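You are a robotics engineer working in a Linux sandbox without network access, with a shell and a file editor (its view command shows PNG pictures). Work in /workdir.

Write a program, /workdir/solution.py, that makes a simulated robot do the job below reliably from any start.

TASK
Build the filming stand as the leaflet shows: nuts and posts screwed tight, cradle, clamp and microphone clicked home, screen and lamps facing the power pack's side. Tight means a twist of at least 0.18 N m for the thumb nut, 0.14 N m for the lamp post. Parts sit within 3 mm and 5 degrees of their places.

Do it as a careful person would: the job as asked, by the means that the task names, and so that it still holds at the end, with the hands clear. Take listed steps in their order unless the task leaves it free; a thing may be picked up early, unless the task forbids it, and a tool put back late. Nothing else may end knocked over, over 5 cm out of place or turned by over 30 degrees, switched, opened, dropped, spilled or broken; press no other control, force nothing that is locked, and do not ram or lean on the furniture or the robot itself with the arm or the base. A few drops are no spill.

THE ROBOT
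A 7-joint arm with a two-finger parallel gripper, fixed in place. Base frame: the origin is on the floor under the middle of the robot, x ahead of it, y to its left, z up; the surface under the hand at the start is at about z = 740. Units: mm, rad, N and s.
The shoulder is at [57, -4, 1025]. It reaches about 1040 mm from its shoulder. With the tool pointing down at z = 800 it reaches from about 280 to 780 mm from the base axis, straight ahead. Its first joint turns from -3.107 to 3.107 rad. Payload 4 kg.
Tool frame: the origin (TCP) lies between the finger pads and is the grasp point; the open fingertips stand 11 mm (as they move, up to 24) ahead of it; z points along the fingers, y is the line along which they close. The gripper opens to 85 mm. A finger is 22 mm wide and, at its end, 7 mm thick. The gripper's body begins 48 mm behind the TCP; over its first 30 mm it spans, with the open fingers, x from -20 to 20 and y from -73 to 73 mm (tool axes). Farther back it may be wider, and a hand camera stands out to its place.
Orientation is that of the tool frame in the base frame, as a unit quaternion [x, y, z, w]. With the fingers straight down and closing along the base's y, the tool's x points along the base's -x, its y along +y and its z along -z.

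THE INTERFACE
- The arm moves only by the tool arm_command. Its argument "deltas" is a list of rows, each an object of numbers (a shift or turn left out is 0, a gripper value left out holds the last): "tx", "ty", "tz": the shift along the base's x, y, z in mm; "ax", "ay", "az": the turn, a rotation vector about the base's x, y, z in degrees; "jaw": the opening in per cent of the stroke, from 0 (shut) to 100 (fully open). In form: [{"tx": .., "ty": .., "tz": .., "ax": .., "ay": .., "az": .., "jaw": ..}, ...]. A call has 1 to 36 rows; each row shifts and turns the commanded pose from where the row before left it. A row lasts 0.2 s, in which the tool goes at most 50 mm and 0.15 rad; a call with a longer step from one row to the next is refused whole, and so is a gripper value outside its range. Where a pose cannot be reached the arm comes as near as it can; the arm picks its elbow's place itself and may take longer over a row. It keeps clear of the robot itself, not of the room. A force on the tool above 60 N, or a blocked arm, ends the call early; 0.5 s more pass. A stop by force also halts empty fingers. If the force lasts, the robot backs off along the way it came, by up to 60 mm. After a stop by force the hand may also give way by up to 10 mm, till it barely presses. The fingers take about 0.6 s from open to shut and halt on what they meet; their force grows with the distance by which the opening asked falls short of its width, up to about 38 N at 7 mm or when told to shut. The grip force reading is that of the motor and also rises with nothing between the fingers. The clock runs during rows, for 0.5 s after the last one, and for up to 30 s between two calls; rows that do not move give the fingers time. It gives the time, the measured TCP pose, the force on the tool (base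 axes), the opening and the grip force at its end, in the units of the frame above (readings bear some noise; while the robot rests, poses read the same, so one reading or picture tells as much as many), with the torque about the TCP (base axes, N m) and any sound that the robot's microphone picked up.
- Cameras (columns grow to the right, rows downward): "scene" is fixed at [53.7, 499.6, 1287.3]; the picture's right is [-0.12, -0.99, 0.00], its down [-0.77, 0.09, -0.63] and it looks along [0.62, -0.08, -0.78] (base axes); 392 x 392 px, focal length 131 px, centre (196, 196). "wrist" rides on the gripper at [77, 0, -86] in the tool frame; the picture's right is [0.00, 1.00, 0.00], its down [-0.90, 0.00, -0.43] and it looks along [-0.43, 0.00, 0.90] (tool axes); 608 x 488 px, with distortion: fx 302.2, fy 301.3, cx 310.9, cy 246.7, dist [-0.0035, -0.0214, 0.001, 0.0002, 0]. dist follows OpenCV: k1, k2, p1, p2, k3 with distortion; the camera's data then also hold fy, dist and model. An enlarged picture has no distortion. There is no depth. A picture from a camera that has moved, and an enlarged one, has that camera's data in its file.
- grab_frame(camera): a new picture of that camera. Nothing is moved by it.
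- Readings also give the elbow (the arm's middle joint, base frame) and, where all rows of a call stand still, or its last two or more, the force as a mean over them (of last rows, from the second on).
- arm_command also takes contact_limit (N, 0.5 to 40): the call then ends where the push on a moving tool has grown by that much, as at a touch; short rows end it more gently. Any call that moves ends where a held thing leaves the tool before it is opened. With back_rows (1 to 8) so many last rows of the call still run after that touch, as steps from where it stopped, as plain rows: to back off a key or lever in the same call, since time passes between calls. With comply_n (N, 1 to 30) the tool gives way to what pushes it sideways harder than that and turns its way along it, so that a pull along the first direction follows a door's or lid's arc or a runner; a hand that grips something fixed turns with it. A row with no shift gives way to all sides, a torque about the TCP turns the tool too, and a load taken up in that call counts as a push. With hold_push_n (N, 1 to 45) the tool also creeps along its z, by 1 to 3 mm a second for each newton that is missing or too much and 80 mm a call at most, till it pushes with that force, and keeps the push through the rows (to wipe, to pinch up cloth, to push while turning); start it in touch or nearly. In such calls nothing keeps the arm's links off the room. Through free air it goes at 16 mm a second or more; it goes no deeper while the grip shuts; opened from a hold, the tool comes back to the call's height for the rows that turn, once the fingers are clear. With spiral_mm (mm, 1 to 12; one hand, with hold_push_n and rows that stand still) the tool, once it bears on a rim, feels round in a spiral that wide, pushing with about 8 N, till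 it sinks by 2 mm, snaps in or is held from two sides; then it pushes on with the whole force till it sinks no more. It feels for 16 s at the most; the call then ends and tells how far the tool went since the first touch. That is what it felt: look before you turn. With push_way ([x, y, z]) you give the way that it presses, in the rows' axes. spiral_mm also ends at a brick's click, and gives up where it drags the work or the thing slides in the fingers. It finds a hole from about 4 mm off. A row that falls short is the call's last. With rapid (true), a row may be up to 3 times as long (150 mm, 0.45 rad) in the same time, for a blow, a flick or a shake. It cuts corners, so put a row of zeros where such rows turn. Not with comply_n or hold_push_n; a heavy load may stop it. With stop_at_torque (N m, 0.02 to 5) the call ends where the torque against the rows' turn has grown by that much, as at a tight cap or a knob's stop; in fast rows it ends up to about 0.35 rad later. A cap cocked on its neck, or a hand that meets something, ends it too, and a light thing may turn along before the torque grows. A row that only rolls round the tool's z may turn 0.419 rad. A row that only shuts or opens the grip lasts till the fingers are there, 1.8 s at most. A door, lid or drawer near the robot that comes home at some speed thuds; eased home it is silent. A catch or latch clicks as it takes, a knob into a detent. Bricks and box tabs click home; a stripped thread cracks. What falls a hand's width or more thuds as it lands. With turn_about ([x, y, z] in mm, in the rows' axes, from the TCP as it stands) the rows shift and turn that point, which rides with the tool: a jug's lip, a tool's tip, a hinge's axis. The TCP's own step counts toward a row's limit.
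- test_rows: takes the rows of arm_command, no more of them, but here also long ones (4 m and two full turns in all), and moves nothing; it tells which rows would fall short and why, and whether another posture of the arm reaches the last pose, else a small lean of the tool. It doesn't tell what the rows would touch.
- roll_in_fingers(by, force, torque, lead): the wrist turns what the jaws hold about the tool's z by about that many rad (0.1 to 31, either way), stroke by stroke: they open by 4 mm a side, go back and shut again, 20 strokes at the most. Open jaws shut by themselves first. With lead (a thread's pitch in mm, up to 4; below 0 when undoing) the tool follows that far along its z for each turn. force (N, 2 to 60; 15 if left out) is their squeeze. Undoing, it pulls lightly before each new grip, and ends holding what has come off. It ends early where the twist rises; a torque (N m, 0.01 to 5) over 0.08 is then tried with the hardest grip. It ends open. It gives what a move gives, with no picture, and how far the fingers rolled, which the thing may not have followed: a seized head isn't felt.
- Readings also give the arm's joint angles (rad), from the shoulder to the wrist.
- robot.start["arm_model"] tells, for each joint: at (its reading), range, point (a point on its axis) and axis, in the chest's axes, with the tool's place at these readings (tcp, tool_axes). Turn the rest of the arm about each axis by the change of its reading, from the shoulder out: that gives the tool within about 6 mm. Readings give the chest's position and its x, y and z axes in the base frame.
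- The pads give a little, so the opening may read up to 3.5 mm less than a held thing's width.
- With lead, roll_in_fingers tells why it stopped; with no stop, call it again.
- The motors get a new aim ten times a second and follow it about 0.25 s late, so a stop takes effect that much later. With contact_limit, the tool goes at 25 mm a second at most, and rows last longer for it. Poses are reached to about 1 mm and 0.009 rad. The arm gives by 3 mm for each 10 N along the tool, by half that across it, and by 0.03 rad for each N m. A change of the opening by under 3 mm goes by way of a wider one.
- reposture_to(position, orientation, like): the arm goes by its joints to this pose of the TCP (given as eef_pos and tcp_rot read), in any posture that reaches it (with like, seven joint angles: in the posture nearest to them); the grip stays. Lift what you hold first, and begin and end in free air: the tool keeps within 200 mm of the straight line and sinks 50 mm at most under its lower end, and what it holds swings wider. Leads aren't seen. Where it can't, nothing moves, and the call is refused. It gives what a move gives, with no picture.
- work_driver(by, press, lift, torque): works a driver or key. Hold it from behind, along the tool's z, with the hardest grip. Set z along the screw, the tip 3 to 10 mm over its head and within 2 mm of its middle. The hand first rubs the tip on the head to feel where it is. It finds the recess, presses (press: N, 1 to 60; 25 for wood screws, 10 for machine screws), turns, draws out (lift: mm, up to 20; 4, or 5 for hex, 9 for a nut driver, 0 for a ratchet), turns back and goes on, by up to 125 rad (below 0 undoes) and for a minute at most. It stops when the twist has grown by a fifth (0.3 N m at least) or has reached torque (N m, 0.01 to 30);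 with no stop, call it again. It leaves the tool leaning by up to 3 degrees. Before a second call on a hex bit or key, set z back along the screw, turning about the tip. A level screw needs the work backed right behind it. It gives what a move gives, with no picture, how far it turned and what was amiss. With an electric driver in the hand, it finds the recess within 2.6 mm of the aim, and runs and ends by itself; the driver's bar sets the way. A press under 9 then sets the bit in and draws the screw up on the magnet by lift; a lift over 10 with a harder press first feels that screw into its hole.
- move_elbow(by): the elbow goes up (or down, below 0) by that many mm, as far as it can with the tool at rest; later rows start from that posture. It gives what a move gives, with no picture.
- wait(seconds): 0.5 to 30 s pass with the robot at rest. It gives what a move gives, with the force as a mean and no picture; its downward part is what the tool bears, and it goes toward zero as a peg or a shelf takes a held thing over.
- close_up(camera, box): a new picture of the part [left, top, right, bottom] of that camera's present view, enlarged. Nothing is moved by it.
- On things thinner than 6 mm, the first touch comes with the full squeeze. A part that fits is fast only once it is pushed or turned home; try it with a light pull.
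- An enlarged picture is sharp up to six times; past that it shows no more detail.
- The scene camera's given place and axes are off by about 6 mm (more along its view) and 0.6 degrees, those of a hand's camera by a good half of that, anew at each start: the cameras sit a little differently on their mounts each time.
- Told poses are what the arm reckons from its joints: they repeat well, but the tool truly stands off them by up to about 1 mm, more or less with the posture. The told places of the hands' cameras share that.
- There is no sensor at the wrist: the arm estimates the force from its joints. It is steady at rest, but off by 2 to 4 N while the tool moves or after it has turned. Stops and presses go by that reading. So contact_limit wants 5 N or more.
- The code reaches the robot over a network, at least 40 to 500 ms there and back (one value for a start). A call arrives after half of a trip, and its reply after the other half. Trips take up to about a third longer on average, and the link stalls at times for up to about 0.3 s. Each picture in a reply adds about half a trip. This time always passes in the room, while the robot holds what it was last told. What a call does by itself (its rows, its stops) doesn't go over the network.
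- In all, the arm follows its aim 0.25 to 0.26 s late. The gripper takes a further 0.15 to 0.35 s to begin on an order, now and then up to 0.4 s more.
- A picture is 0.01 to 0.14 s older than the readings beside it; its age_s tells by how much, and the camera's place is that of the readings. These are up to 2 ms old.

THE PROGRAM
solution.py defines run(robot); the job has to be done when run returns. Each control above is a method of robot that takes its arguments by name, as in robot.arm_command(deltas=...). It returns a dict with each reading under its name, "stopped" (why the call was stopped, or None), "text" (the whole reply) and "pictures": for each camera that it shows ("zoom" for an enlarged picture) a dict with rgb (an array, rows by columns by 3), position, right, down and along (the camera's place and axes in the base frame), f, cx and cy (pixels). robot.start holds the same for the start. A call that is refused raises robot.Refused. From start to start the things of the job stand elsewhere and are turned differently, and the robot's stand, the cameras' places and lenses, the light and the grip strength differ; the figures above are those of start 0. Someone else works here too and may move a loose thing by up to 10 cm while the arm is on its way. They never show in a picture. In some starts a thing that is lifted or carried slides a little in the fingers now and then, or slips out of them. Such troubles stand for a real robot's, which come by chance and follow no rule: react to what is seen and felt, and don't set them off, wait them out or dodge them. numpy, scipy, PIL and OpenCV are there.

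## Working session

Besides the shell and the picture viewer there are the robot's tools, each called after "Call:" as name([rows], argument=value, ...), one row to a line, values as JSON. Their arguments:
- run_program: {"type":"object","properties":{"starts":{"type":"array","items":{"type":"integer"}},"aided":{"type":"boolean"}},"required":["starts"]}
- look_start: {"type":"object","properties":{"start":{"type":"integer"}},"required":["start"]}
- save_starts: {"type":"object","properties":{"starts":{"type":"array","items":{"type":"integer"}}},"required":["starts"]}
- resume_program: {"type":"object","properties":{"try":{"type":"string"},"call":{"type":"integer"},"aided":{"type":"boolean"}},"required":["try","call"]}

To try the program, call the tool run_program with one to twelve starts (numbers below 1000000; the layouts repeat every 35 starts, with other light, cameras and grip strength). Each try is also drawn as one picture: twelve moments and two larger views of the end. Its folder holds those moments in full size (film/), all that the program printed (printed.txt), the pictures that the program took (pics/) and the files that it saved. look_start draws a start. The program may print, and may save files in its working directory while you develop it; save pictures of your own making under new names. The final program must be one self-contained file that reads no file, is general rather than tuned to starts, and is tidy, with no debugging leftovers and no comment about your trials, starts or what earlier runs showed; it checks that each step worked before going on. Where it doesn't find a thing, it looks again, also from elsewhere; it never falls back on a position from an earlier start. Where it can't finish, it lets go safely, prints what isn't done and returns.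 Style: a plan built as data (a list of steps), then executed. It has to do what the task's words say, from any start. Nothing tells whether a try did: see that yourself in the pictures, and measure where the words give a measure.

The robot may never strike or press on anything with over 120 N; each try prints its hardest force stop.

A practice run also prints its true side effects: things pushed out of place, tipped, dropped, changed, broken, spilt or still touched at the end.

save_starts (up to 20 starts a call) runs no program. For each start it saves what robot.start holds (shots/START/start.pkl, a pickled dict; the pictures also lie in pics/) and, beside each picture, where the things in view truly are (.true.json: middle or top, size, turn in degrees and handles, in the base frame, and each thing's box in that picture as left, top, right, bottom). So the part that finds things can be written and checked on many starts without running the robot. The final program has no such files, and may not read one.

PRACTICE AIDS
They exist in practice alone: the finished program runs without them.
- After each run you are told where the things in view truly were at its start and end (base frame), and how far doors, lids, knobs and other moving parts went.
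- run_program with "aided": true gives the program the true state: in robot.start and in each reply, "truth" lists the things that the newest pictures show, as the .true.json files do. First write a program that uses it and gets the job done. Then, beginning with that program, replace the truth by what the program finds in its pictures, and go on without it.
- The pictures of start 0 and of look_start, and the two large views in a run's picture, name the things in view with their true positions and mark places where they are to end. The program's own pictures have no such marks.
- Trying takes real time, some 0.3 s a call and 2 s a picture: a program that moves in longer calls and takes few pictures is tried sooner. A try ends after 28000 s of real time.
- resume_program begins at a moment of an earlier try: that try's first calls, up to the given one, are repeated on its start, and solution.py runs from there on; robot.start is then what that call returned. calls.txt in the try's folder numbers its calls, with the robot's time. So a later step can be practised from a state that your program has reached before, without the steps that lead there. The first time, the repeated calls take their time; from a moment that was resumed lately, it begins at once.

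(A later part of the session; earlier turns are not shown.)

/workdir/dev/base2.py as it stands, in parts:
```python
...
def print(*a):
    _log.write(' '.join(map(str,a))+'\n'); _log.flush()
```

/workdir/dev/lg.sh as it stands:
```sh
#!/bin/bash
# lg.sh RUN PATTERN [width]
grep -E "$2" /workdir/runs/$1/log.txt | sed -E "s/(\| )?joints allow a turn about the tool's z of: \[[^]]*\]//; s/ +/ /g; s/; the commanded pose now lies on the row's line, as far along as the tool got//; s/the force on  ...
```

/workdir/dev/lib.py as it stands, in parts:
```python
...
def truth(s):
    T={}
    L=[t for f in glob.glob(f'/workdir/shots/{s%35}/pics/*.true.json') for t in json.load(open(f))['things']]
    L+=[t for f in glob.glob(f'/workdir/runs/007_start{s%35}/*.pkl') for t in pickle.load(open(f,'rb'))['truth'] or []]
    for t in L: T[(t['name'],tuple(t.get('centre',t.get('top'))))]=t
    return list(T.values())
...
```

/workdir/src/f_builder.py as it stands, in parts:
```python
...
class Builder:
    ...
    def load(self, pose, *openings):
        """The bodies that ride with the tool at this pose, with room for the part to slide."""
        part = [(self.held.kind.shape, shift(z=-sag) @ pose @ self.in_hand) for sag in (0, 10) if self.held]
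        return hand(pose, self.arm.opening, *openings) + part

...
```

View /workdir/pics/m.png

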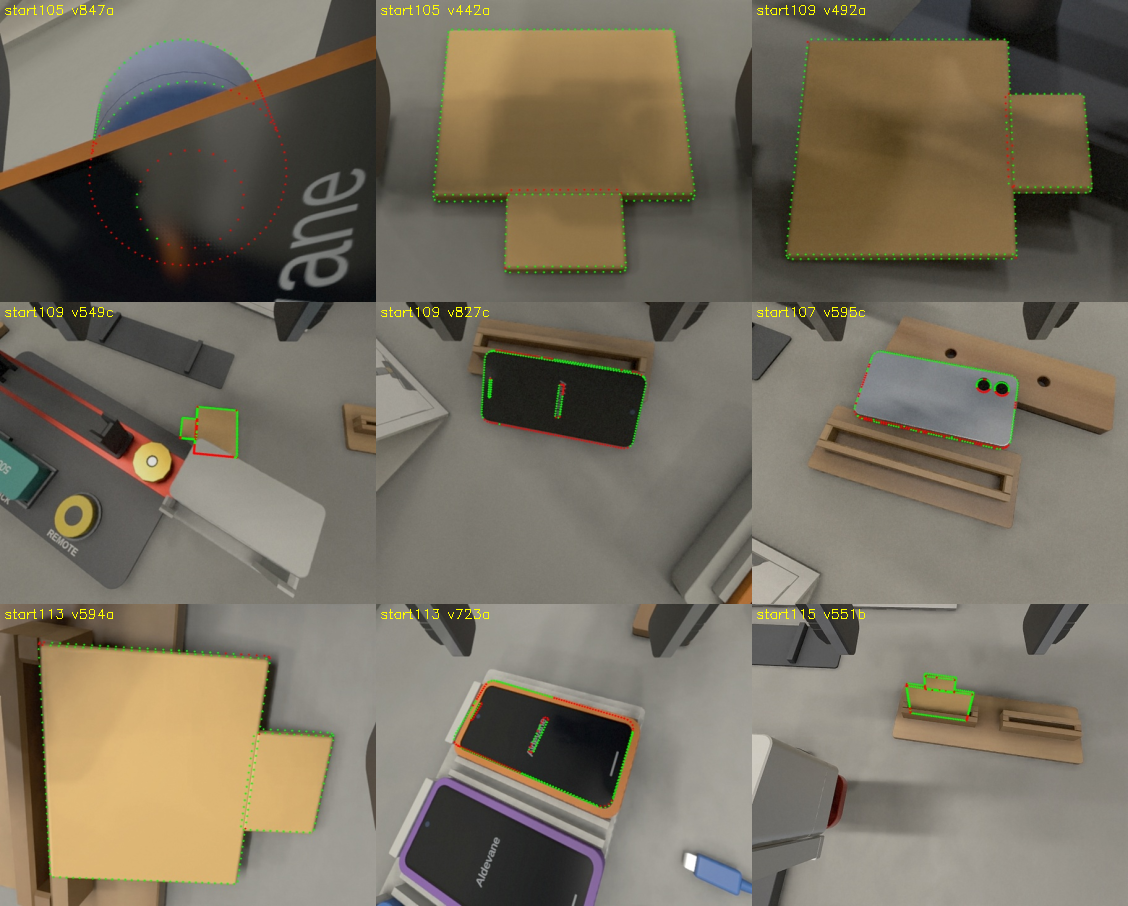

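```bash
cd /workdir && sed -n '441,445p' runs/018_start105/calls.txt | cut -c1-300; grep -h -B1 "has moved" runs/01[3478]*/log.txt | grep measure | sed -E 's/ +/ /g' | awk '{print $4,$5,$(NF-3),$(NF-2),$(NF-1)}' | tr '\n' ';'; echo; for r in 105 107 109 113; do grep -A14 -E "pinned filter" runs/018_start$r/log.txt | grep -E "shut" | sed -E 's/ +/ /g' | cut -c1-150; done;  bash dev/lg.sh 018_start105 "^\[(49[5-9]|50[0-6]|51[4-9]|52[0-9]|53[0-9]) " 170 | grep -v -E "picture|measure|inf"; python3 - <<'EOF'
import pickle
f=open('/workdir/runs/018_start105/truth.pkl','rb')
while True:
    try: n,t=pickle.load(f)
    except EOFError: break
    if 438<=n<=446: print(n,[(x['centre'],x['tilt'],x['foot_top_z']) for x in t if x['name']=='warm filter'])
EOF
```

```text
441 1259.5 s arm_command
442 1259.9 s close_up
443 1262.6 s arm_command
444 1264.0 s wait
445 1266.6 s arm_command
lamp 1 [0.12 1. ];filter 1 0.66 [0.66 0.74];lamp 1 [0.47 1. ];lamp 1 [0.5 1. ];lamp 1 [0.39 1. ];filter 1 0.42 [0.42 0.62];filter 1 0.83 [0.83 0.74];lamp 4 [0.4 1. ];thumb nut 0.39 [0. 1.];power pack [0.01 1. ];thumb nut [0.02 1. ];windscreen 5 [0.3 1. ];windscreen 5 [0.21 1. ];windscreen 5 [0.2 1. ];windscreen 5 [0.19 1. ];windscreen 5 [0.19 1. ];windscreen 5 [0.16 1. ];windscreen 5 [0.18 1. ];windscreen 5 [0.29 1. ];thumb nut [0.03 1. ];lamp post 0.33 [0.33 0.56];remote 2 [0.02 1. ];phone 4 [0.23 1. ];
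[519 1472] shut [ 0.22 -0.04 0.79 0.03 0.13 -0.01] F[0.8, 0.0, 1.7] T[0.09, -0.06, -0.01] w22.0 g38.8 mean force: [0.28, -0.28, 0.8] | joints allow a 
[488 1168] shut [ 0.24 1.09 0.46 -0.2 0.35 0.24] F[0.4, 0.1, -1.1] T[0.3, 0.17, -0.03] w22.1 g29.7 mean force: [0.38, 0.18, -1.21] | joints allow a tu
[517 1566] shut [ 0.22 0.43 0.4 -0.12 -0.12 -0.09] F[1.1, -1.7, -0.1] T[0.1, 0.14, 0.11] w22.1 g36.1 mean force: [0.81, -1.74, 0.12] | joints allow a 
[672 2072] shut [ 0.27 -0.36 0.03 0.31 -0.23 -0.08] F[1.1, -0.1, 1.3] T[0.06, 0.11, -0.16] w22.1 g36.6 mean force: [1.15, -0.25, 1.06] | joints allow 
[495 1399] pinned filter 0.52 [648.1 323.8 740.4 57.6 89.4] None v495a
[495 1399] grasp cost 150.27 ((0, 0, 51), 21.6, 41.6, array([ 14.48, 494.14, -260.06, -236.08, -33.94, -30.39]), array([-15. , 0. , 18.5]), True)
[495 1399] grasp cost 71.37 ((0, 0, 51), 21.6, 41.6, array([ 6.71, 500.72, -260.86, -96.62, 39.73, -4.61]), array([ 0. , 0. , 18.5]), True)
[495 1399] grasp cost 43.48 ((0, 0, 29.1), 58.2, 78.2, array([ 26.71, 685.75, -265.94, -149.09, -0.5 , -0.3 ]), array([ 0. , 0. , 18.5]), False)
[496 1412] travel [672.2 308.5 801.1 57.6 179.4] rows 1 3 None 
[500 1419] shut [-0.7 0.14 1.11 -0.01 -0.08 -0.49] F[-0.8, 0.7, 0.6] T[-0.13, -0.13, 0.01] w58.4 g38.6  
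[501 1421] lifted True F[0.4, -1.6, 0.7] T[0.28, 0.12, 0.02] w58.4 g38.5 
[502 1425] travel [557.6 92.6 799.3 0.1 179.9] rows 4 11 None 
[503 1425] hold [-0.46 -0.04 0.69 0.05 -0.07 -0.25] 0.71 0.74 v503a
[504 1429] lowered True [ 0.2 -0.17 0.52 -0.34 0.24 -0.09] F[-0.5, 1.3, 1.0] T[-0.35, -0.17, 0.0] w58.4 g38.3 | stopped in row 14: force
[514 1455] pinned filter 0.57 [557.8 122.6 740.5 0.2 89.6] None v514b
[514 1455] grasp cost 71.52 ((0, 0, 51), 21.6, 41.6, array([ 6.8 , 501.6 , -259.98, -96.61, 39.75, -4.51]), array([ 0. , 0. , 18.5]), True)
[515 1465] travel [558.2 32.4 797.2 90.1 140. ] rows 1 14 None 
[519 1472] shut [ 0.22 -0.04 0.79 0.03 0.13 -0.01] F[0.8, 0.0, 1.7] T[0.09, -0.06, -0.01] w22.0 g38.8  
[520 1473] lifted True F[0.6, -0.5, -0.5] T[0.08, 0.13, -0.01] w22.0 g39.2 
[522 1483] travel [ 507. 213.9 980.7 -134.9 130.3] rows 7 30 None 
[523 1483] hold [-0.79 0.09 0.42 -0.03 -0.77 -0.02] 0.85 0.87 v523a
[525 1486] hold [-0.83 0.13 0.39 -0.05 -0.89 -0.01] 0.85 0.88 v525a
[527 1491] lowered True [ 0.42 -0.27 44.92 0.01 0.2 -0.05] F[-1.1, -1.5, -0.5] T[0.14, -0.26, 0.15] w22.0 g38.9 | stopped in row 5: force
[528 1491] hold [ 0.43 0.11 0.35 -0.05 0.54 0. ] 0.86 0.87 v528a
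[528 1491] probe (0, 0) True 0.48
[530 1496] lowered True [ 0.09 0.28 44.97 0.01 0.2 -0.05] F[0.1, 0.4, 0.5] T[-0.06, 0.23, -0.1] w22.0 g39.0 | stopped in row 6: force
[531 1496] hold [ 0.63 0.13 0.35 -0.07 0.77 0.01] 0.85 0.87 v531a
[531 1496] probe (0, 0.8) True 0.35
[533 1500] lowered False [-0.64 -0.11 33.94 0.01 0.2 -0.05] F[0.7, -1.1, 1.6] T[-0.06, 0.17, 0.18] w22.0 g38.8 
[534 1500] hold [-0.18 0.09 0.31 -0.04 -0.19 -0. ] 0.80 0.80 v534a
[534 1500] probe [1.2 0.4] False 0.20
[535 1500] hold [ 0.06 0.08 0.3 -0.03 0.09 -0. ] 0.79 0.80 v535a
[536 1506] lowered True [ 0.23 0.58 1.22 0.39 -0.75 -0.04] F[-1.1, 0.4, -1.1] T[0.16, -0.19, -0.18] w22.0 g38.6 | stopped in row 17: force
438 [([663.0, 293.0, 741.0], 90, [740.0, 742.0]), ([733.0, 129.0, 775.0], 0, [746.0, 804.0])]
439 [([663.0, 293.0, 741.0], 90, [740.0, 742.0]), ([733.0, 129.0, 775.0], 0, [746.0, 804.0])]
440 [([663.0, 293.0, 741.0], 90, [740.0, 742.0]), ([733.0, 129.0, 775.0], 0, [746.0, 804.0])]
441 [([663.0, 293.0, 741.0], 90, [740.0, 742.0]), ([733.0, 129.0, 775.0], 0, [746.0, 804.0])]
442 [([663.0, 293.0, 741.0], 90, [740.0, 742.0]), ([733.0, 129.0, 775.0], 0, [746.0, 804.0])]
443 [([675.0, 309.0, 741.0], 90, [740.0, 742.0]), ([733.0, 129.0, 775.0], 0, [746.0, 804.0])]
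444 [([675.0, 309.0, 741.0], 90, [740.0, 742.0]), ([733.0, 129.0, 775.0], 0, [746.0, 804.0])]
445 [([674.0, 308.0, 741.0], 90, [740.0, 742.0]), ([733.0, 129.0, 775.0], 0, [746.0, 804.0])]
446 [([674.0, 308.0, 741.0], 90, [740.0, 742.0]), ([733.0, 129.0, 775.0], 0, [746.0, 804.0])]
```

```bash
cd /workdir && ls && ls src dev && wc -l src/*.py && cat dev/build.py dev/ed.py
```

```text
dev
ls_truth.py
pics
runs
shots
solution.py
src
start0
dev:
base.py
base2.py
build.py
drops.py
dv.py
dv2.py
ed.py
feet.pkl
fit0.pkl
found.pkl
hooks.py
lg.sh
lib.py
mont.py
mounts.pkl
par.py
pp.py
sn.py
spread.py
src_010
src_013
src_015
src_016
st.py
st2.py
st3.py
t1.py
t10.py
t11.py
t12.py
t13.py
t14.py
t15.py
t16.py
t17.py
t18.py
t19.py
t2.py
t20.py
t21.py
t22.py
t23.py
t24.py
t25.py
t26.py
t27.py
t28.py
t29.py
t3.py
t30.py
t31.py
t4.py
t5.py
t6.py
t7.py
t8.py
t9.py
x_drop.py
x_screw.py
x_screw2.py
x_slip.py

src:
a_geometry.py
b_models.py
c_vision.py
d_arm.py
e_scene.py
f_builder.py
g_plan.py
   210 src/a_geometry.py
   205 src/b_models.py
   479 src/c_vision.py
   191 src/d_arm.py
   282 src/e_scene.py
   769 src/f_builder.py
    37 src/g_plan.py
  2173 total
"""build.py final | dev [RUN CALL] [extra.py]"""
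import glob,sys,pickle,base64,re
src=''.join(open(f).read() for f in sorted(glob.glob('/workdir/src/*.py')))
if sys.argv[1]=='final':
    out=[]
    for l in src.split('\n'):
        if l.endswith('#dev'): continue
        if l.endswith('#dedent'): l=l[4:-len('  #dedent')]
        out.append(l)
    src='\n'.join(out)
else:
    src+=open('/workdir/dev/hooks.py').read(); a=sys.argv[2:]
    extra=[x for x in a if x.endswith('.py')]; a=[x for x in a if x not in extra]
    if a:
        st=pickle.load(open(f'/workdir/runs/{a[0]}/states.pkl','rb'))[int(a[1])]
        src+=f'_STATE=_pk.loads(_b64.b64decode({base64.b64encode(pickle.dumps(st))!r}))\n'
    for e in extra: src+=open(e).read()
compile(src,'s','exec'); open('/workdir/solution.py','w').write(src)
def sub(f,a,b,n=1):
    s=open(f).read(); assert s.count(a)>=1,(f,a)
    if n==1: assert s.count(a)==1,(f,a,s.count(a))
    open(f,'w').write(s.replace(a,b))
def between(f,a,b,new):
    s=open(f).read(); i=s.index(a); j=s.index(b,i) if b else len(s); open(f,'w').write(s[:i]+new+s[j:])
A,B,C,D,E,F,G=[f'/workdir/src/{n}.py' for n in ('a_geometry','b_models','c_vision','d_arm','e_scene','f_builder','g_plan')]
```

```bash
cd /workdir && cat src/f_builder.py | head -520
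```

```text
# ---------------------------------------------------------------- grasps

STANDOFF = 42.0
HEADROOM = 160 * UP
ASIDES = [0 * UP] + [span * turn(z=angle)[:3, 0] for span in (15, 40, 75) for angle in range(0, 360, 45)]
ALL_LEANS = range(-70, 71, 5)


@dataclass
class Grasp:
    """hold is the tool's pose in the part's frame; the hand comes from standoff behind it and leaves by way_out.

    The part goes from the pose origin to the pose goal; with a direct grasp that is its seat.
    """
    grip: Grip
    hold: np.ndarray
    opening: float
    standoff: float
    way_out: list
    origin: np.ndarray
    goal: np.ndarray
    direct: bool


def suited(goals, hold):
    """Those of the goals at which the hand, holding the part so, comes from above."""
    tools = goals @ hold
    return goals[(tools[:, 2, 2] < -0.4) & (np.abs(tools[:, 2, 1]) < 0.35)]


def grasp_poses(part, grips, leans, floor, goals):
    """Tool poses at which the fingers close on the part, each with its cost and its grip, the cheapest first."""
    options = []
    for grip in grips:
        for closing in np.array(grip.ways) @ part.pose[:3, :3].T:
            level = pointing_down(heading(closing) - 90)
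            upright = shift(*carry(part.pose, grip.point)) @ turn_onto(level[:3, 1], closing) @ level
            awkward = grip.cost + abs(polar(upright)[3] + 180) / 60 + 100 * abs(closing[2])
            for lean in leans if abs(closing[2]) < 0.75 else ():
                leaned = upright @ turn(y=lean)
                ends = suited(goals, inverse(part.pose) @ leaned) @ inverse(part.pose) @ leaned
                tried = sum(np.abs(np.diag(inverse(bad) @ leaned)).min() > 0.93 for bad in part.bad_grasps)
                slant = max(abs(lean), np.degrees(np.arccos(min(-ends[:, 2, 2].min(initial=0), 1))) - 10)
                options += [(awkward + 40 * tried + slant + 6 * abs(cant) + 2 * (grip.depth - depth), grip, leaned, cant, depth)
                            for cant in ((0, -4, 4, -8, 8) if len(leans) > 1 else (0,))
                            for depth in (grip.depth, grip.depth / 2, 0.5, -2.5) if len(ends)
                            if depth * np.cos(np.radians(lean)) + PAD.high[0] * np.sin(np.radians(abs(lean))) > 1.5]
    for cost, grip, leaned, cant, depth in sorted(options, key=lambda option: option[0]):
        pose = leaned @ turn(x=cant) @ shift(z=depth - fingertip(grip.width))
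        rise = max(0.0, floor + min(2.0, 0.6 * (leaned[2, 3] - floor) - 1.1) - lowest(hand(pose, grip.width)))
        pose = shift(z=rise) @ pose
        aside, _, ahead = carry(inverse(pose), leaned[:3, 3])
        if abs(aside) < PAD.high[0] + 1 and ahead < fingertip(grip.width) + 3 and reachable(pose):
            yield cost, grip, pose


def squared(hold, grip):
    """The hold, once the pads have drawn the part into their middle and laid it flat against themselves."""
    closing = max(grip.ways, key=lambda way: way @ hold[:3, 1])
    hold = shift(*grip.point) @ turn_onto(hold[:3, 1], closing) @ inverse(shift(*grip.point)) @ hold
    return hold @ shift(y=carry(inverse(hold), grip.point)[1])


def access(pose, opening, others):
    """From how far behind the pose the hand, this far open, can come along its fingers; None if from nowhere."""
    bodies = hand(pose, opening)
    for standoff in (STANDOFF, 2 * STANDOFF) if is_clear(bodies, others) else ():
        back = -standoff * pose[:3, 2]
        if reachable(shift(*back) @ pose, 760) and passes(bodies, [back, back + HEADROOM], others):
            return standoff
    return None


def choose_goal(scene, hold, grip, goals, others):
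    """The handiest of the goals at which a part in this hold can be put down and let go, or None."""
    def awkwardness(end):
        return 300 * abs(end[2, 1]) + abs(wrapped(heading(end[:3, 1]) + 80 - bearing(end[:3, 3])))

    for goal in sorted(suited(goals, hold), key=lambda goal: awkwardness(goal @ hold)):
        end = goal @ hold
        shut = hand(end, grip.width)
        if (lowest(shut) > scene.level - 1.5 and reachable(end) and reachable(shift(z=70) @ end, 760) and is_clear(shut, others)
                and access(end, grip.width + 10, others) == STANDOFF and passes(shut, [HEADROOM], others)):
            return goal
    return None


def choose_grasp(scene, part, goals, leans, rise, direct):
    """The best grasp that is free both where the part is and at one of the goals, or None.

    The part has to go up by rise before it can go aside, out from under what overhangs it.
    """
    pile = [part, *scene.riders(part)]
    own = [thing.body for thing in pile]
    all_others, others = (sorted(scene.bodies(*pile, apart), key=lambda body: gap(own, [body], 60)) for apart in (None, part.holder))
    ways = [[up * UP, up * UP + aside, HEADROOM + aside] for aside in ASIDES for up in {rise, max(rise, 8)}]
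    ways = [way for way in ways if passes(own, way, others)]
    grips = [grip for grip in part.kind.grips if ways and (grip.cost < MAKESHIFT or not direct)]
    floor = lowest(own) if not part.holder and scene.level < lowest(own) < scene.level + 3 else scene.level
    best, least = None, np.inf
    for cost, grip, pose in grasp_poses(part, grips, leans, floor, np.array(goals)):
        if cost >= least:
            break
        hold = inverse(part.pose) @ pose
        if not (is_clear(hand(pose, grip.width), all_others) and is_clear(hand(pose, grip.width + 7), others)
                and is_clear(hand(part.pose @ squared(hold, grip), grip.width + 5), own, 1.5)):
            continue
        tightness, spare = min((2 * (12 - gap(hand(pose, grip.width + spare), others, 12)) + (20 - spare) / 2, spare)
                               for spare in (7, 20))
        opening = min(grip.width + spare, FULL_OPENING)
        goal = choose_goal(scene, squared(hold, grip), grip, np.array(goals), all_others) if cost + tightness < least else None
        standoff = None if goal is None else access(pose, opening, others)
        for up, aside, away in ways if standoff else ():
            total = cost + tightness + length(aside - up) / 2
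            if (total < least and reachable(shift(*aside[:2], 20) @ pose, 729)
                    and passes(hand(pose, grip.width), [up, aside, away], others)):
                way_out = [up, aside, aside + 18 * UP] if length(aside - up) else [(rise + 18) * UP]
                best, least = Grasp(grip, hold, opening, standoff, way_out, part.pose, goal, direct), total
    if len(leans) != len(ALL_LEANS[::3]): log("  grasp cost", least, best and (best.grip.point, best.grip.width, best.opening, polar(part.pose @ best.hold), best.way_out[-1], direct))  #dev
    return best


def fitting_grasp(scene, part, seats, rise):
    """The best grasp that takes the part straight to one of its seats, or None."""
    if not part.kind.can_stand:
        return choose_grasp(scene, part, seats, ALL_LEANS, rise, True)
    if part.pose[2, 2] > (0.999 if part.kind.threaded else 0.98):
        return choose_grasp(scene, part, seats, [0] if part.kind.threaded else ALL_LEANS[4:-4], rise, True)
    return None


def choose_regrasp(scene, part, seats, rise):
    """A grasp to set the part down in a free place, in a pose from which the fewest grasps lead on to its seats."""
    kind = part.kind
    rests = scene.rests(part, [turn(z=scene.front + yaw) @ stance for stance in kind.stances for yaw in range(0, 360, 45)])
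    without = copy(scene)
    without.things = [thing for thing in scene.things if thing is not part]

    def is_ready(rest):
        return rest[2, 2] > 0.9 if kind.can_stand else not seats or fitting_grasp(without, Thing(kind, rest), seats, 0.5)

    goals = []
    for _ in range(3):
        good = [choose_grasp(without, Thing(kind, rest), goals, ALL_LEANS[::3], 0.5, False) if goals else is_ready(rest)
                for rest in rests]
        goals = [rest @ twin for rest, fits in zip(rests, good) if fits for twin in kind.twins]
        rests = [rest for rest, fits in zip(rests, good) if not fits]
        grasp = goals and choose_grasp(scene, part, goals, ALL_LEANS, rise, False)
        if grasp:
            return grasp
    raise Trouble(f"the {kind.name} can't be grasped where it is")


# ---------------------------------------------------------------- the work

PITCH = 1.25


@dataclass
class Step:
    """A part goes onto the thing named base, with its origin at seat in that thing's frame.

    depth: how far it goes in from the first touch; locked: a later part holds it down; tippy: its base sits loosely;
    thread: how much of the depth is screwed; twist: what makes it tight (N m).
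    """
    name: str
    kind: str
    base: str
    seat: tuple
    depth: float
    click: bool = False
    locked: bool = False
    tippy: bool = False
    thread: float = 0.0
    twist: float = 0.0

    @property
    def fast(self):
        return self.click or self.thread > 0


class Builder:
    def __init__(self, robot, plan):
        self.plan = plan
        self.arm = Arm(robot)
        self.scene = Scene()
        self.built = {}
        self.held = None
        self.grasp = None
        self.in_hand = None

    # ------------------------------------------------------------ getting about

    def load(self, pose, *openings):
        """The bodies that ride with the tool at this pose, with room for the part to slide."""
        part = [(self.held.kind.shape, shift(z=-sag) @ pose @ self.in_hand) for sag in (0, 10) if self.held]
        return hand(pose, self.arm.opening, *openings) + part

    def obstacles(self):
        return self.scene.bodies(*([self.held, *self.scene.riders(self.held)] if self.held else []))

    def route(self, goal, *openings):
        """Poses that lead up, and those that lead across and down to the goal, high enough to clear all that is known."""
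        arm, others = self.arm, self.obstacles()
        for height in range(70, 400, 15):
            start, end = (drawn_in(shift(z=max(0.0, self.scene.level + height - lowest(self.load(pose)))) @ pose)
                          for pose in (arm.pose, goal))
            across = arm.swing(start, end)
            if all(gap(self.load(pose, *openings), others, 14) >= 14 for pose in [start, *across]):
                return straight(arm.pose, start, 25), across + straight(end, goal, 25)
        raise Trouble("there is no free way")

    def travel(self, goal, opening=None):
        """Goes to the goal, and sets the fingers' opening once they are in free air."""
        for _ in range(2):
            up, onward = self.route(goal, opening or self.arm.opening)
            stopped = self.arm.follow(up + onward, opening, len(up) - 1)
            log("  travel", brief(goal), "rows", len(up), len(onward), stopped, state(self.arm) if stopped else "", brief(self.arm.pose) if stopped else "")  #dev
            self.feel_part()
            if stopped != FELL_SHORT or length(self.arm.reply["force"]) > 8:
                break
        if stopped:
            raise Trouble(f"the arm stopped on its way ({stopped})")

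    def look_at(self, point, distance, roll=None):
        """A wide view of the point from above, with the tool rolled as nearly as it can be."""
        wish = polar(self.arm.pose)[3] if roll is None else wrapped(roll + 180) - 180
        for roll in sorted(range(-340, -19, 20), key=lambda r: abs(r - wish)):
            for farther in (0, 40, 80):
                pose = pointing_at(point, distance + farther, roll)
                if pose is not None and gap(self.load(pose, FULL_OPENING), self.obstacles()) >= 25:
                    self.travel(pose, None if self.held else FULL_OPENING)
                    return self.arm.picture()
        raise Trouble("a place is out of sight")

    # ------------------------------------------------------------ finding things

    def work_places(self):
        """Points near the red cross bar, which shows from afar; the foot stands beside it."""
        arm, level = self.arm, self.scene.level
        under_hand = np.array([*arm.pose[:2, 3], level])
        strips = [strip for picture in arm.robot.start["pictures"].values()
                  for strip in red_strips(View(picture, Mount(), FULL_OPENING), level)[:1]]
        for strip in strips:
            yield strip - 110 * turn(z=bearing(strip))[:3, 0]
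        for roll in (-30, -130, -230, -330):
            strips += red_strips(self.look_at(under_hand, 400, roll), level)[:1]
        for strip in (*strips[::-1], under_hand):
            for aside in (0, -50, 50):
                yield strip - 150 * turn(z=bearing(strip) + aside)[:3, 0]

    def find_foot(self):
        for place in self.work_places():
            if 280 < length((place - SHOULDER)[:2]) < 800:
                self.scene.scan([alone("foot")], [self.look_at(place, 310, -70)], place, 260)
                for foot in self.scene.named("foot"):
                    if self.calibrate_on(foot):
                        self.built["foot"] = foot
                        foot.fitted = True
                        return
                    self.scene.forget(foot)
        raise Trouble("the foot is nowhere to be seen")

    def calibrate_on(self, foot):
        """Learns how the camera sits, from the finger pads and from the foot seen all round."""
        arm, views, sightings = self.arm, [], []
        for roll in (-80, -180, -280):
            views.append(self.look_at(foot.pose[:3, 3], 190, roll))
            if roll != -180:
                view = arm.picture(np.vstack([carry(pose, PAD.corners) for _, pose in views[-1].fingers]))
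                links = [(LINKS, pose) for _, pose in view.fingers]
                sightings += [(PAD, pose, [view], (0.1, 0.1, 0.2, 0, 0, 0), links) for _, pose in view.fingers]
        trials = []
        for rise in (0, -7, 7, -14, 14):
            arm.mount.pose, pose = np.eye(4), shift(z=rise) @ foot.pose
            for reach, spread, pads in ((8, 0, []), (8, 0, []), (4, 3, sightings), (2, 3, sightings)):
                pose = calibrate(arm.mount, [(FOOT, pose, views, (8, 8, spread, 0, 0, 3), ()), *pads], reach)[0]
            match = min(np.mean([edge_match(FOOT, pose, view)[0] for view in views]),
                        np.mean([Trace(view, PAD, at, 0.8, links).hits().mean() for _, at, (view,), _, links in sightings]))
            trials.append((match, arm.mount.pose, pose))
        match, arm.mount.pose, foot.pose = max(trials, key=lambda trial: trial[0])
        log("mount", difference(arm.mount.pose, np.eye(4)), "foot", brief(foot.pose), match, [round(float(t[0]), 2) for t in trials])  #dev
        if match < 0.5:
            arm.mount.pose = np.eye(4)
            return False
        self.scene.level, self.scene.front = foot.pose[2, 3], heading(foot.pose[:3, 0])
        return True

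    def spots(self):
        """Points from above which all the table round the foot is seen."""
        return [carry(self.built["foot"].pose, [sign * x, y, 0])
                for sign, y in ((1, -110), (-1, 150)) for x in (-360, -120, 120, 360)]

    def survey(self):
        """Notes what stands on the table."""
        scene, foot, views = self.scene, self.built["foot"], []
        for spot in self.spots():
            with suppress(Trouble):
                views.append(self.look_at(spot, 300, -330))
        support, pose = spot_leaflet(views, foot.pose)
        log("   found leaflet", support, brief(pose))  #dev
        if support > 550:
            scene.things.append(Thing(KINDS["leaflet"], pose))
        scene.scan(FIXTURES + SINGLES, views, foot.middle, 620)
        scene.note_ground()

    def seek(self, place):
        """Looks round the place for all that is missing."""
        scene, place = self.scene, np.array([*place[:2], self.scene.level + 20])
        views = [self.look_at(place, 270, roll) for roll in (-60, -180, -300)]
        gone = scene.review(views, place, 200)  #dev
        log("  seek", place, [t.kind.name for t in gone], [n for n in KINDS if scene.lacks(n)])  #dev
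        scene.review(views, place, 200)
        scene.scan(FIXTURES, views, place, 200)
        for kind in KINDS.values():
            tried = []
            for height in (0, 60):
                if kind.grips and scene.lacks(kind.name):
                    for evidence, part in scene.search(kind, views, place + height * UP, 230, scene.former[kind]):
                        new = not any(kind.is_near(part.pose, pose, 25) for pose in tried)
                        if new and evidence > 0.1 + 0.03 * len(tried) and scene.lacks(kind.name):
                            log("   glimpsed", kind.name, evidence, brief(part.pose))  #dev
                            tried.append(part.pose)
                            scene.things.append(part)
                            scene.pin_down(part, self.look_round(part))

    def find_stand(self):
        """Corrects the pose of the foot with all that is built on it."""
        foot = self.built["foot"]
        views = [self.look_at(foot.middle, 260, roll) for roll in (-120, -240)]
        if self.scene.measure(foot, views, 6, 0.5) < 0.5:
            found = Scene().sightings(FOOT, shift(z=self.scene.level), 360, views, foot.middle, 150)
            score, pose = max(found, key=lambda item: item[0], default=(0, None))
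            if score > likeness(*foot.body, views) + 0.1:
                self.scene.place(foot, pose)
        return views

    def look_round(self, thing, distance=85):
        """Close views of a thing from its two broad sides; of an upset one from a third side too."""
        shape = thing.kind.shape
        longest = np.argmax((shape.high - shape.low) * np.linalg.norm(thing.pose[:2, :3], axis=0))
        across = heading(thing.pose[:3, longest]) + 90 - bearing(thing.middle)
        if thing.upset:
            return [self.look_at(thing.middle, max(distance, 1.5 * shape.radius), across + side) for side in (-15, 90, 195)]
        return [self.look_at(thing.middle, distance, across + side) for side in (0, 180)]

    def study(self, part):
        """Measures a part from near by and checks its neighbours. Tells the views, or None if something had moved."""
        scene = self.scene
        views = [self.look_at(part.middle, 170)]
        match, share = scene.match(self.built["foot"], views)
        if share > 0.2 and match < 0.2:
            self.find_stand()
        gone = scene.review(views, part.middle, 140)
        if not gone and part.upset:
            views = self.look_round(part)
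            return views if scene.pin_down(part, views) else self.seek(part.middle)
        if not gone and part.kind.two_faced:
            views += self.look_round(part)
            gone = scene.review(views[1:], part.middle, 1)
        if gone:
            log("  GONE", [thing.kind.name for thing in gone])  #dev
            return self.seek(gone[0].middle)
        if part.kind.two_faced and part.holder and not part.on_stand:
            scene.measure(part.holder, views, 3, PLAIN)
        scene.measure(part, views, 1.5, rise=0.5 * (len(views) > 1), tilt=1.0 * (len(views) > 1))
        if part.kind.period == 360:
            scene.tell_front(part, views[1:])
        return views

    def find(self, kind, near):
        """The loose part of this kind that is nearest to these bodies, with the views in which it was measured."""
        scene = self.scene
        for _ in range(5):
            for place in [pose[:3, 3] for pose in scene.former[kind][:1]] + self.spots():
                if not scene.loose(kind.name):
                    with suppress(Trouble):
                        self.seek(place)
            if not scene.loose(kind.name):
                raise Impasse(f"no {kind.name} is to be seen")
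            part = min(scene.loose(kind.name), key=lambda part: (
                not part.on_stand, len(part.bad_grasps), not part.upset, gap(near, [part.body], 100)))
            views = self.study(part)
            if views:
                return part, views
        raise Trouble(f"the {kind.name} does not stay put")

    # ------------------------------------------------------------ holding

    def close_on(self, part, grasp, views):
        """Puts the fingers round the part, watching that it stays where it is, and shuts them."""
        arm, name = self.arm, part.kind.name

        def look_again():
            views.append(arm.picture(part.corners))
            self.scene.measure(part, views, 1.5, rise=1)
            if self.scene.match(part, views[-1:])[0] < 0.3:
                raise Trouble(f"the {name} has moved")

        self.travel(part.pose @ grasp.hold @ shift(z=-grasp.standoff), grasp.opening)
        look_again()
        part.bad_grasps.append(part.pose @ grasp.hold)
        if arm.move(part.pose @ grasp.hold, 4, contact_limit=10):
            log("  blocked", difference(arm.pose, part.pose @ grasp.hold), state(arm))  #dev
            if length(difference(arm.pose, part.pose @ grasp.hold)[:3]) > 3:
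                raise Trouble(f"something is in the way to the {name}")
        look_again()
        arm.stay(3, opening=0)
        arm.pose = arm.measured()
        log("  shut", difference(inverse(arm.pose) @ part.pose, inverse(grasp.hold)), state(arm))  #dev
        if not max(grasp.grip.width - 4, grasp.grip.width / 2) < arm.opening < grasp.grip.width + 2.5:
            arm.stay(opening=grasp.opening)
            raise Trouble(f"the fingers missed the {name}")
        self.held, self.grasp = part, grasp
        self.in_hand = inverse(squared(inverse(part.pose) @ arm.pose, grasp.grip))
        self.lift(grasp.way_out)
        part.holder, part.upset, part.bad_grasps = None, False, []

    def lift(self, way):
        """Takes the held part through these offsets; one that is caught is left where it was."""
        arm, part, start = self.arm, self.held, self.arm.pose
        for offset in way:
            free = arm.ease(drawn_in(shift(*offset) @ start, 730))
            log("  lifted", free, state(arm))  #dev
            self.feel_part()
            if not free:
                arm.ease(start)
                self.let_go(start @ self.in_hand)
                part.upset = True
                raise Trouble(f"the {part.kind.name} is caught")

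    def has_slipped(self):
        return self.held is not None and self.arm.opening < 0.55 * self.grasp.grip.width

    def feel_part(self):
        if self.held:
            self.scene.place(self.held, self.arm.pose @ self.in_hand)
        if self.has_slipped():
            raise Trouble(f"the {self.held.kind.name} has slipped out")

    def watch_part(self, view):
        """Follows a part that has slid down or swung in the fingers."""
        shape, pose = self.held.kind.shape, view.tool @ self.in_hand
        frame = shift(*carry(pose, self.grasp.grip.point)) @ pointing_down(heading(view.tool[:3, 1]) - 90)

        def fitted(change, spread, reach):
            found = fit(shape, frame @ change @ inverse(frame) @ pose, [view], spread, reach, frame=frame)
            return edge_match(shape, found, view)[0], found

        kept = fitted(np.eye(4), (0.1, 0.1, 0.1, 0.1, 0.2, 0.2), 0.5)[0]
        changes = [shift(z=drop) @ turn(y=swing) for drop in (0, 3, 6, 9, 12, 16, -3, -6) for swing in (0, -7, 7)]
        match, found = max((fitted(change, (0.3, 0.1, 2, 0.1, 3, 0.2), 2) for change in changes[:1 if kept > 0.7 else None]),
                           key=lambda item: item[0] - length(difference(item[1], pose)[3:]) / 100)
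        log("   hold", "SLID" if match > kept + 0.16 else "", difference(inverse(frame) @ found, inverse(frame) @ pose), kept, match, snap(view, (shape, found)))  #dev
        if match > kept + 0.16:
            self.in_hand = inverse(view.tool) @ found
        self.scene.place(self.held, view.tool @ self.in_hand)
        view.fingers.append(self.held.body)

    def look_past_part(self, goal):
        """A view of the held part and the place that it goes to."""
        corners = self.held.kind.shape.corners
        view = self.arm.picture(np.vstack([carry(goal, corners * [1, 1, 0]), carry(self.arm.pose @ self.in_hand, corners)]), 18)
        self.watch_part(view)
        return view

    def height_over(self, goal):
        return (self.arm.measured() @ self.in_hand)[2, 3] - goal[2, 3]

    def over(self, goal, height):
        """The tool pose that holds the part this high above the goal."""
        return shift(z=height) @ goal @ inverse(self.in_hand)

    def lower(self, goal, heights, force=7.0):
        """Lowers the part by way of these heights, and tells whether a touch stopped it."""
        stopped = self.arm.follow([self.over(goal, height) for height in heights], contact_limit=force)
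        log("  lowered", bool(stopped), difference(self.arm.measured() @ self.in_hand, goal), state(self.arm))  #dev
        self.feel_part()
        return bool(stopped)

    def let_go(self, pose):
        """Leaves the part, which now has this pose, and draws the hand back."""
        self.scene.place(self.held, pose)
        self.held = None
        self.arm.stay(opening=self.grasp.grip.width + 10)
        self.draw_back()

    def draw_back(self):
        self.arm.move(drawn_in(self.arm.pose @ shift(z=-STANDOFF)), 8)

    def set_down(self, goal):
        self.travel(self.over(goal, 40))
        self.look_past_part(goal)
        self.lower(goal, [*range(40, 5, -5), *np.arange(4, -8, -1.5)])
        if self.height_over(goal) > 8:
            raise Trouble("something lies where the part was to be set down")
        self.held.upset = goal[2, 2] < 0.99
        self.let_go(goal)

    def put_back(self):
        """Frees the hand: the part goes back to where it was or, failing that, to a free place."""
        part, origin = self.held, self.grasp.origin
        with suppress(Trouble):
            self.set_down(origin)
        for rest in self.scene.rests(part, [origin] if self.held else []):
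            self.set_down(rest)

    def take(self, step):
        """Takes a part in a grasp that suits its seat, unless it is there already, and tells it.

        One that is too far or has toppled is set down anew first.
        """
        kind = KINDS[step.kind]
        for _ in range(5):
            part, views = self.find(kind, [(kind.shape, self.seat_of(step))])
            if not step.fast and self.is_seated(step, part, 2):
                return part
            seats = [self.seat_of(step) @ twin for twin in kind.twins]
```

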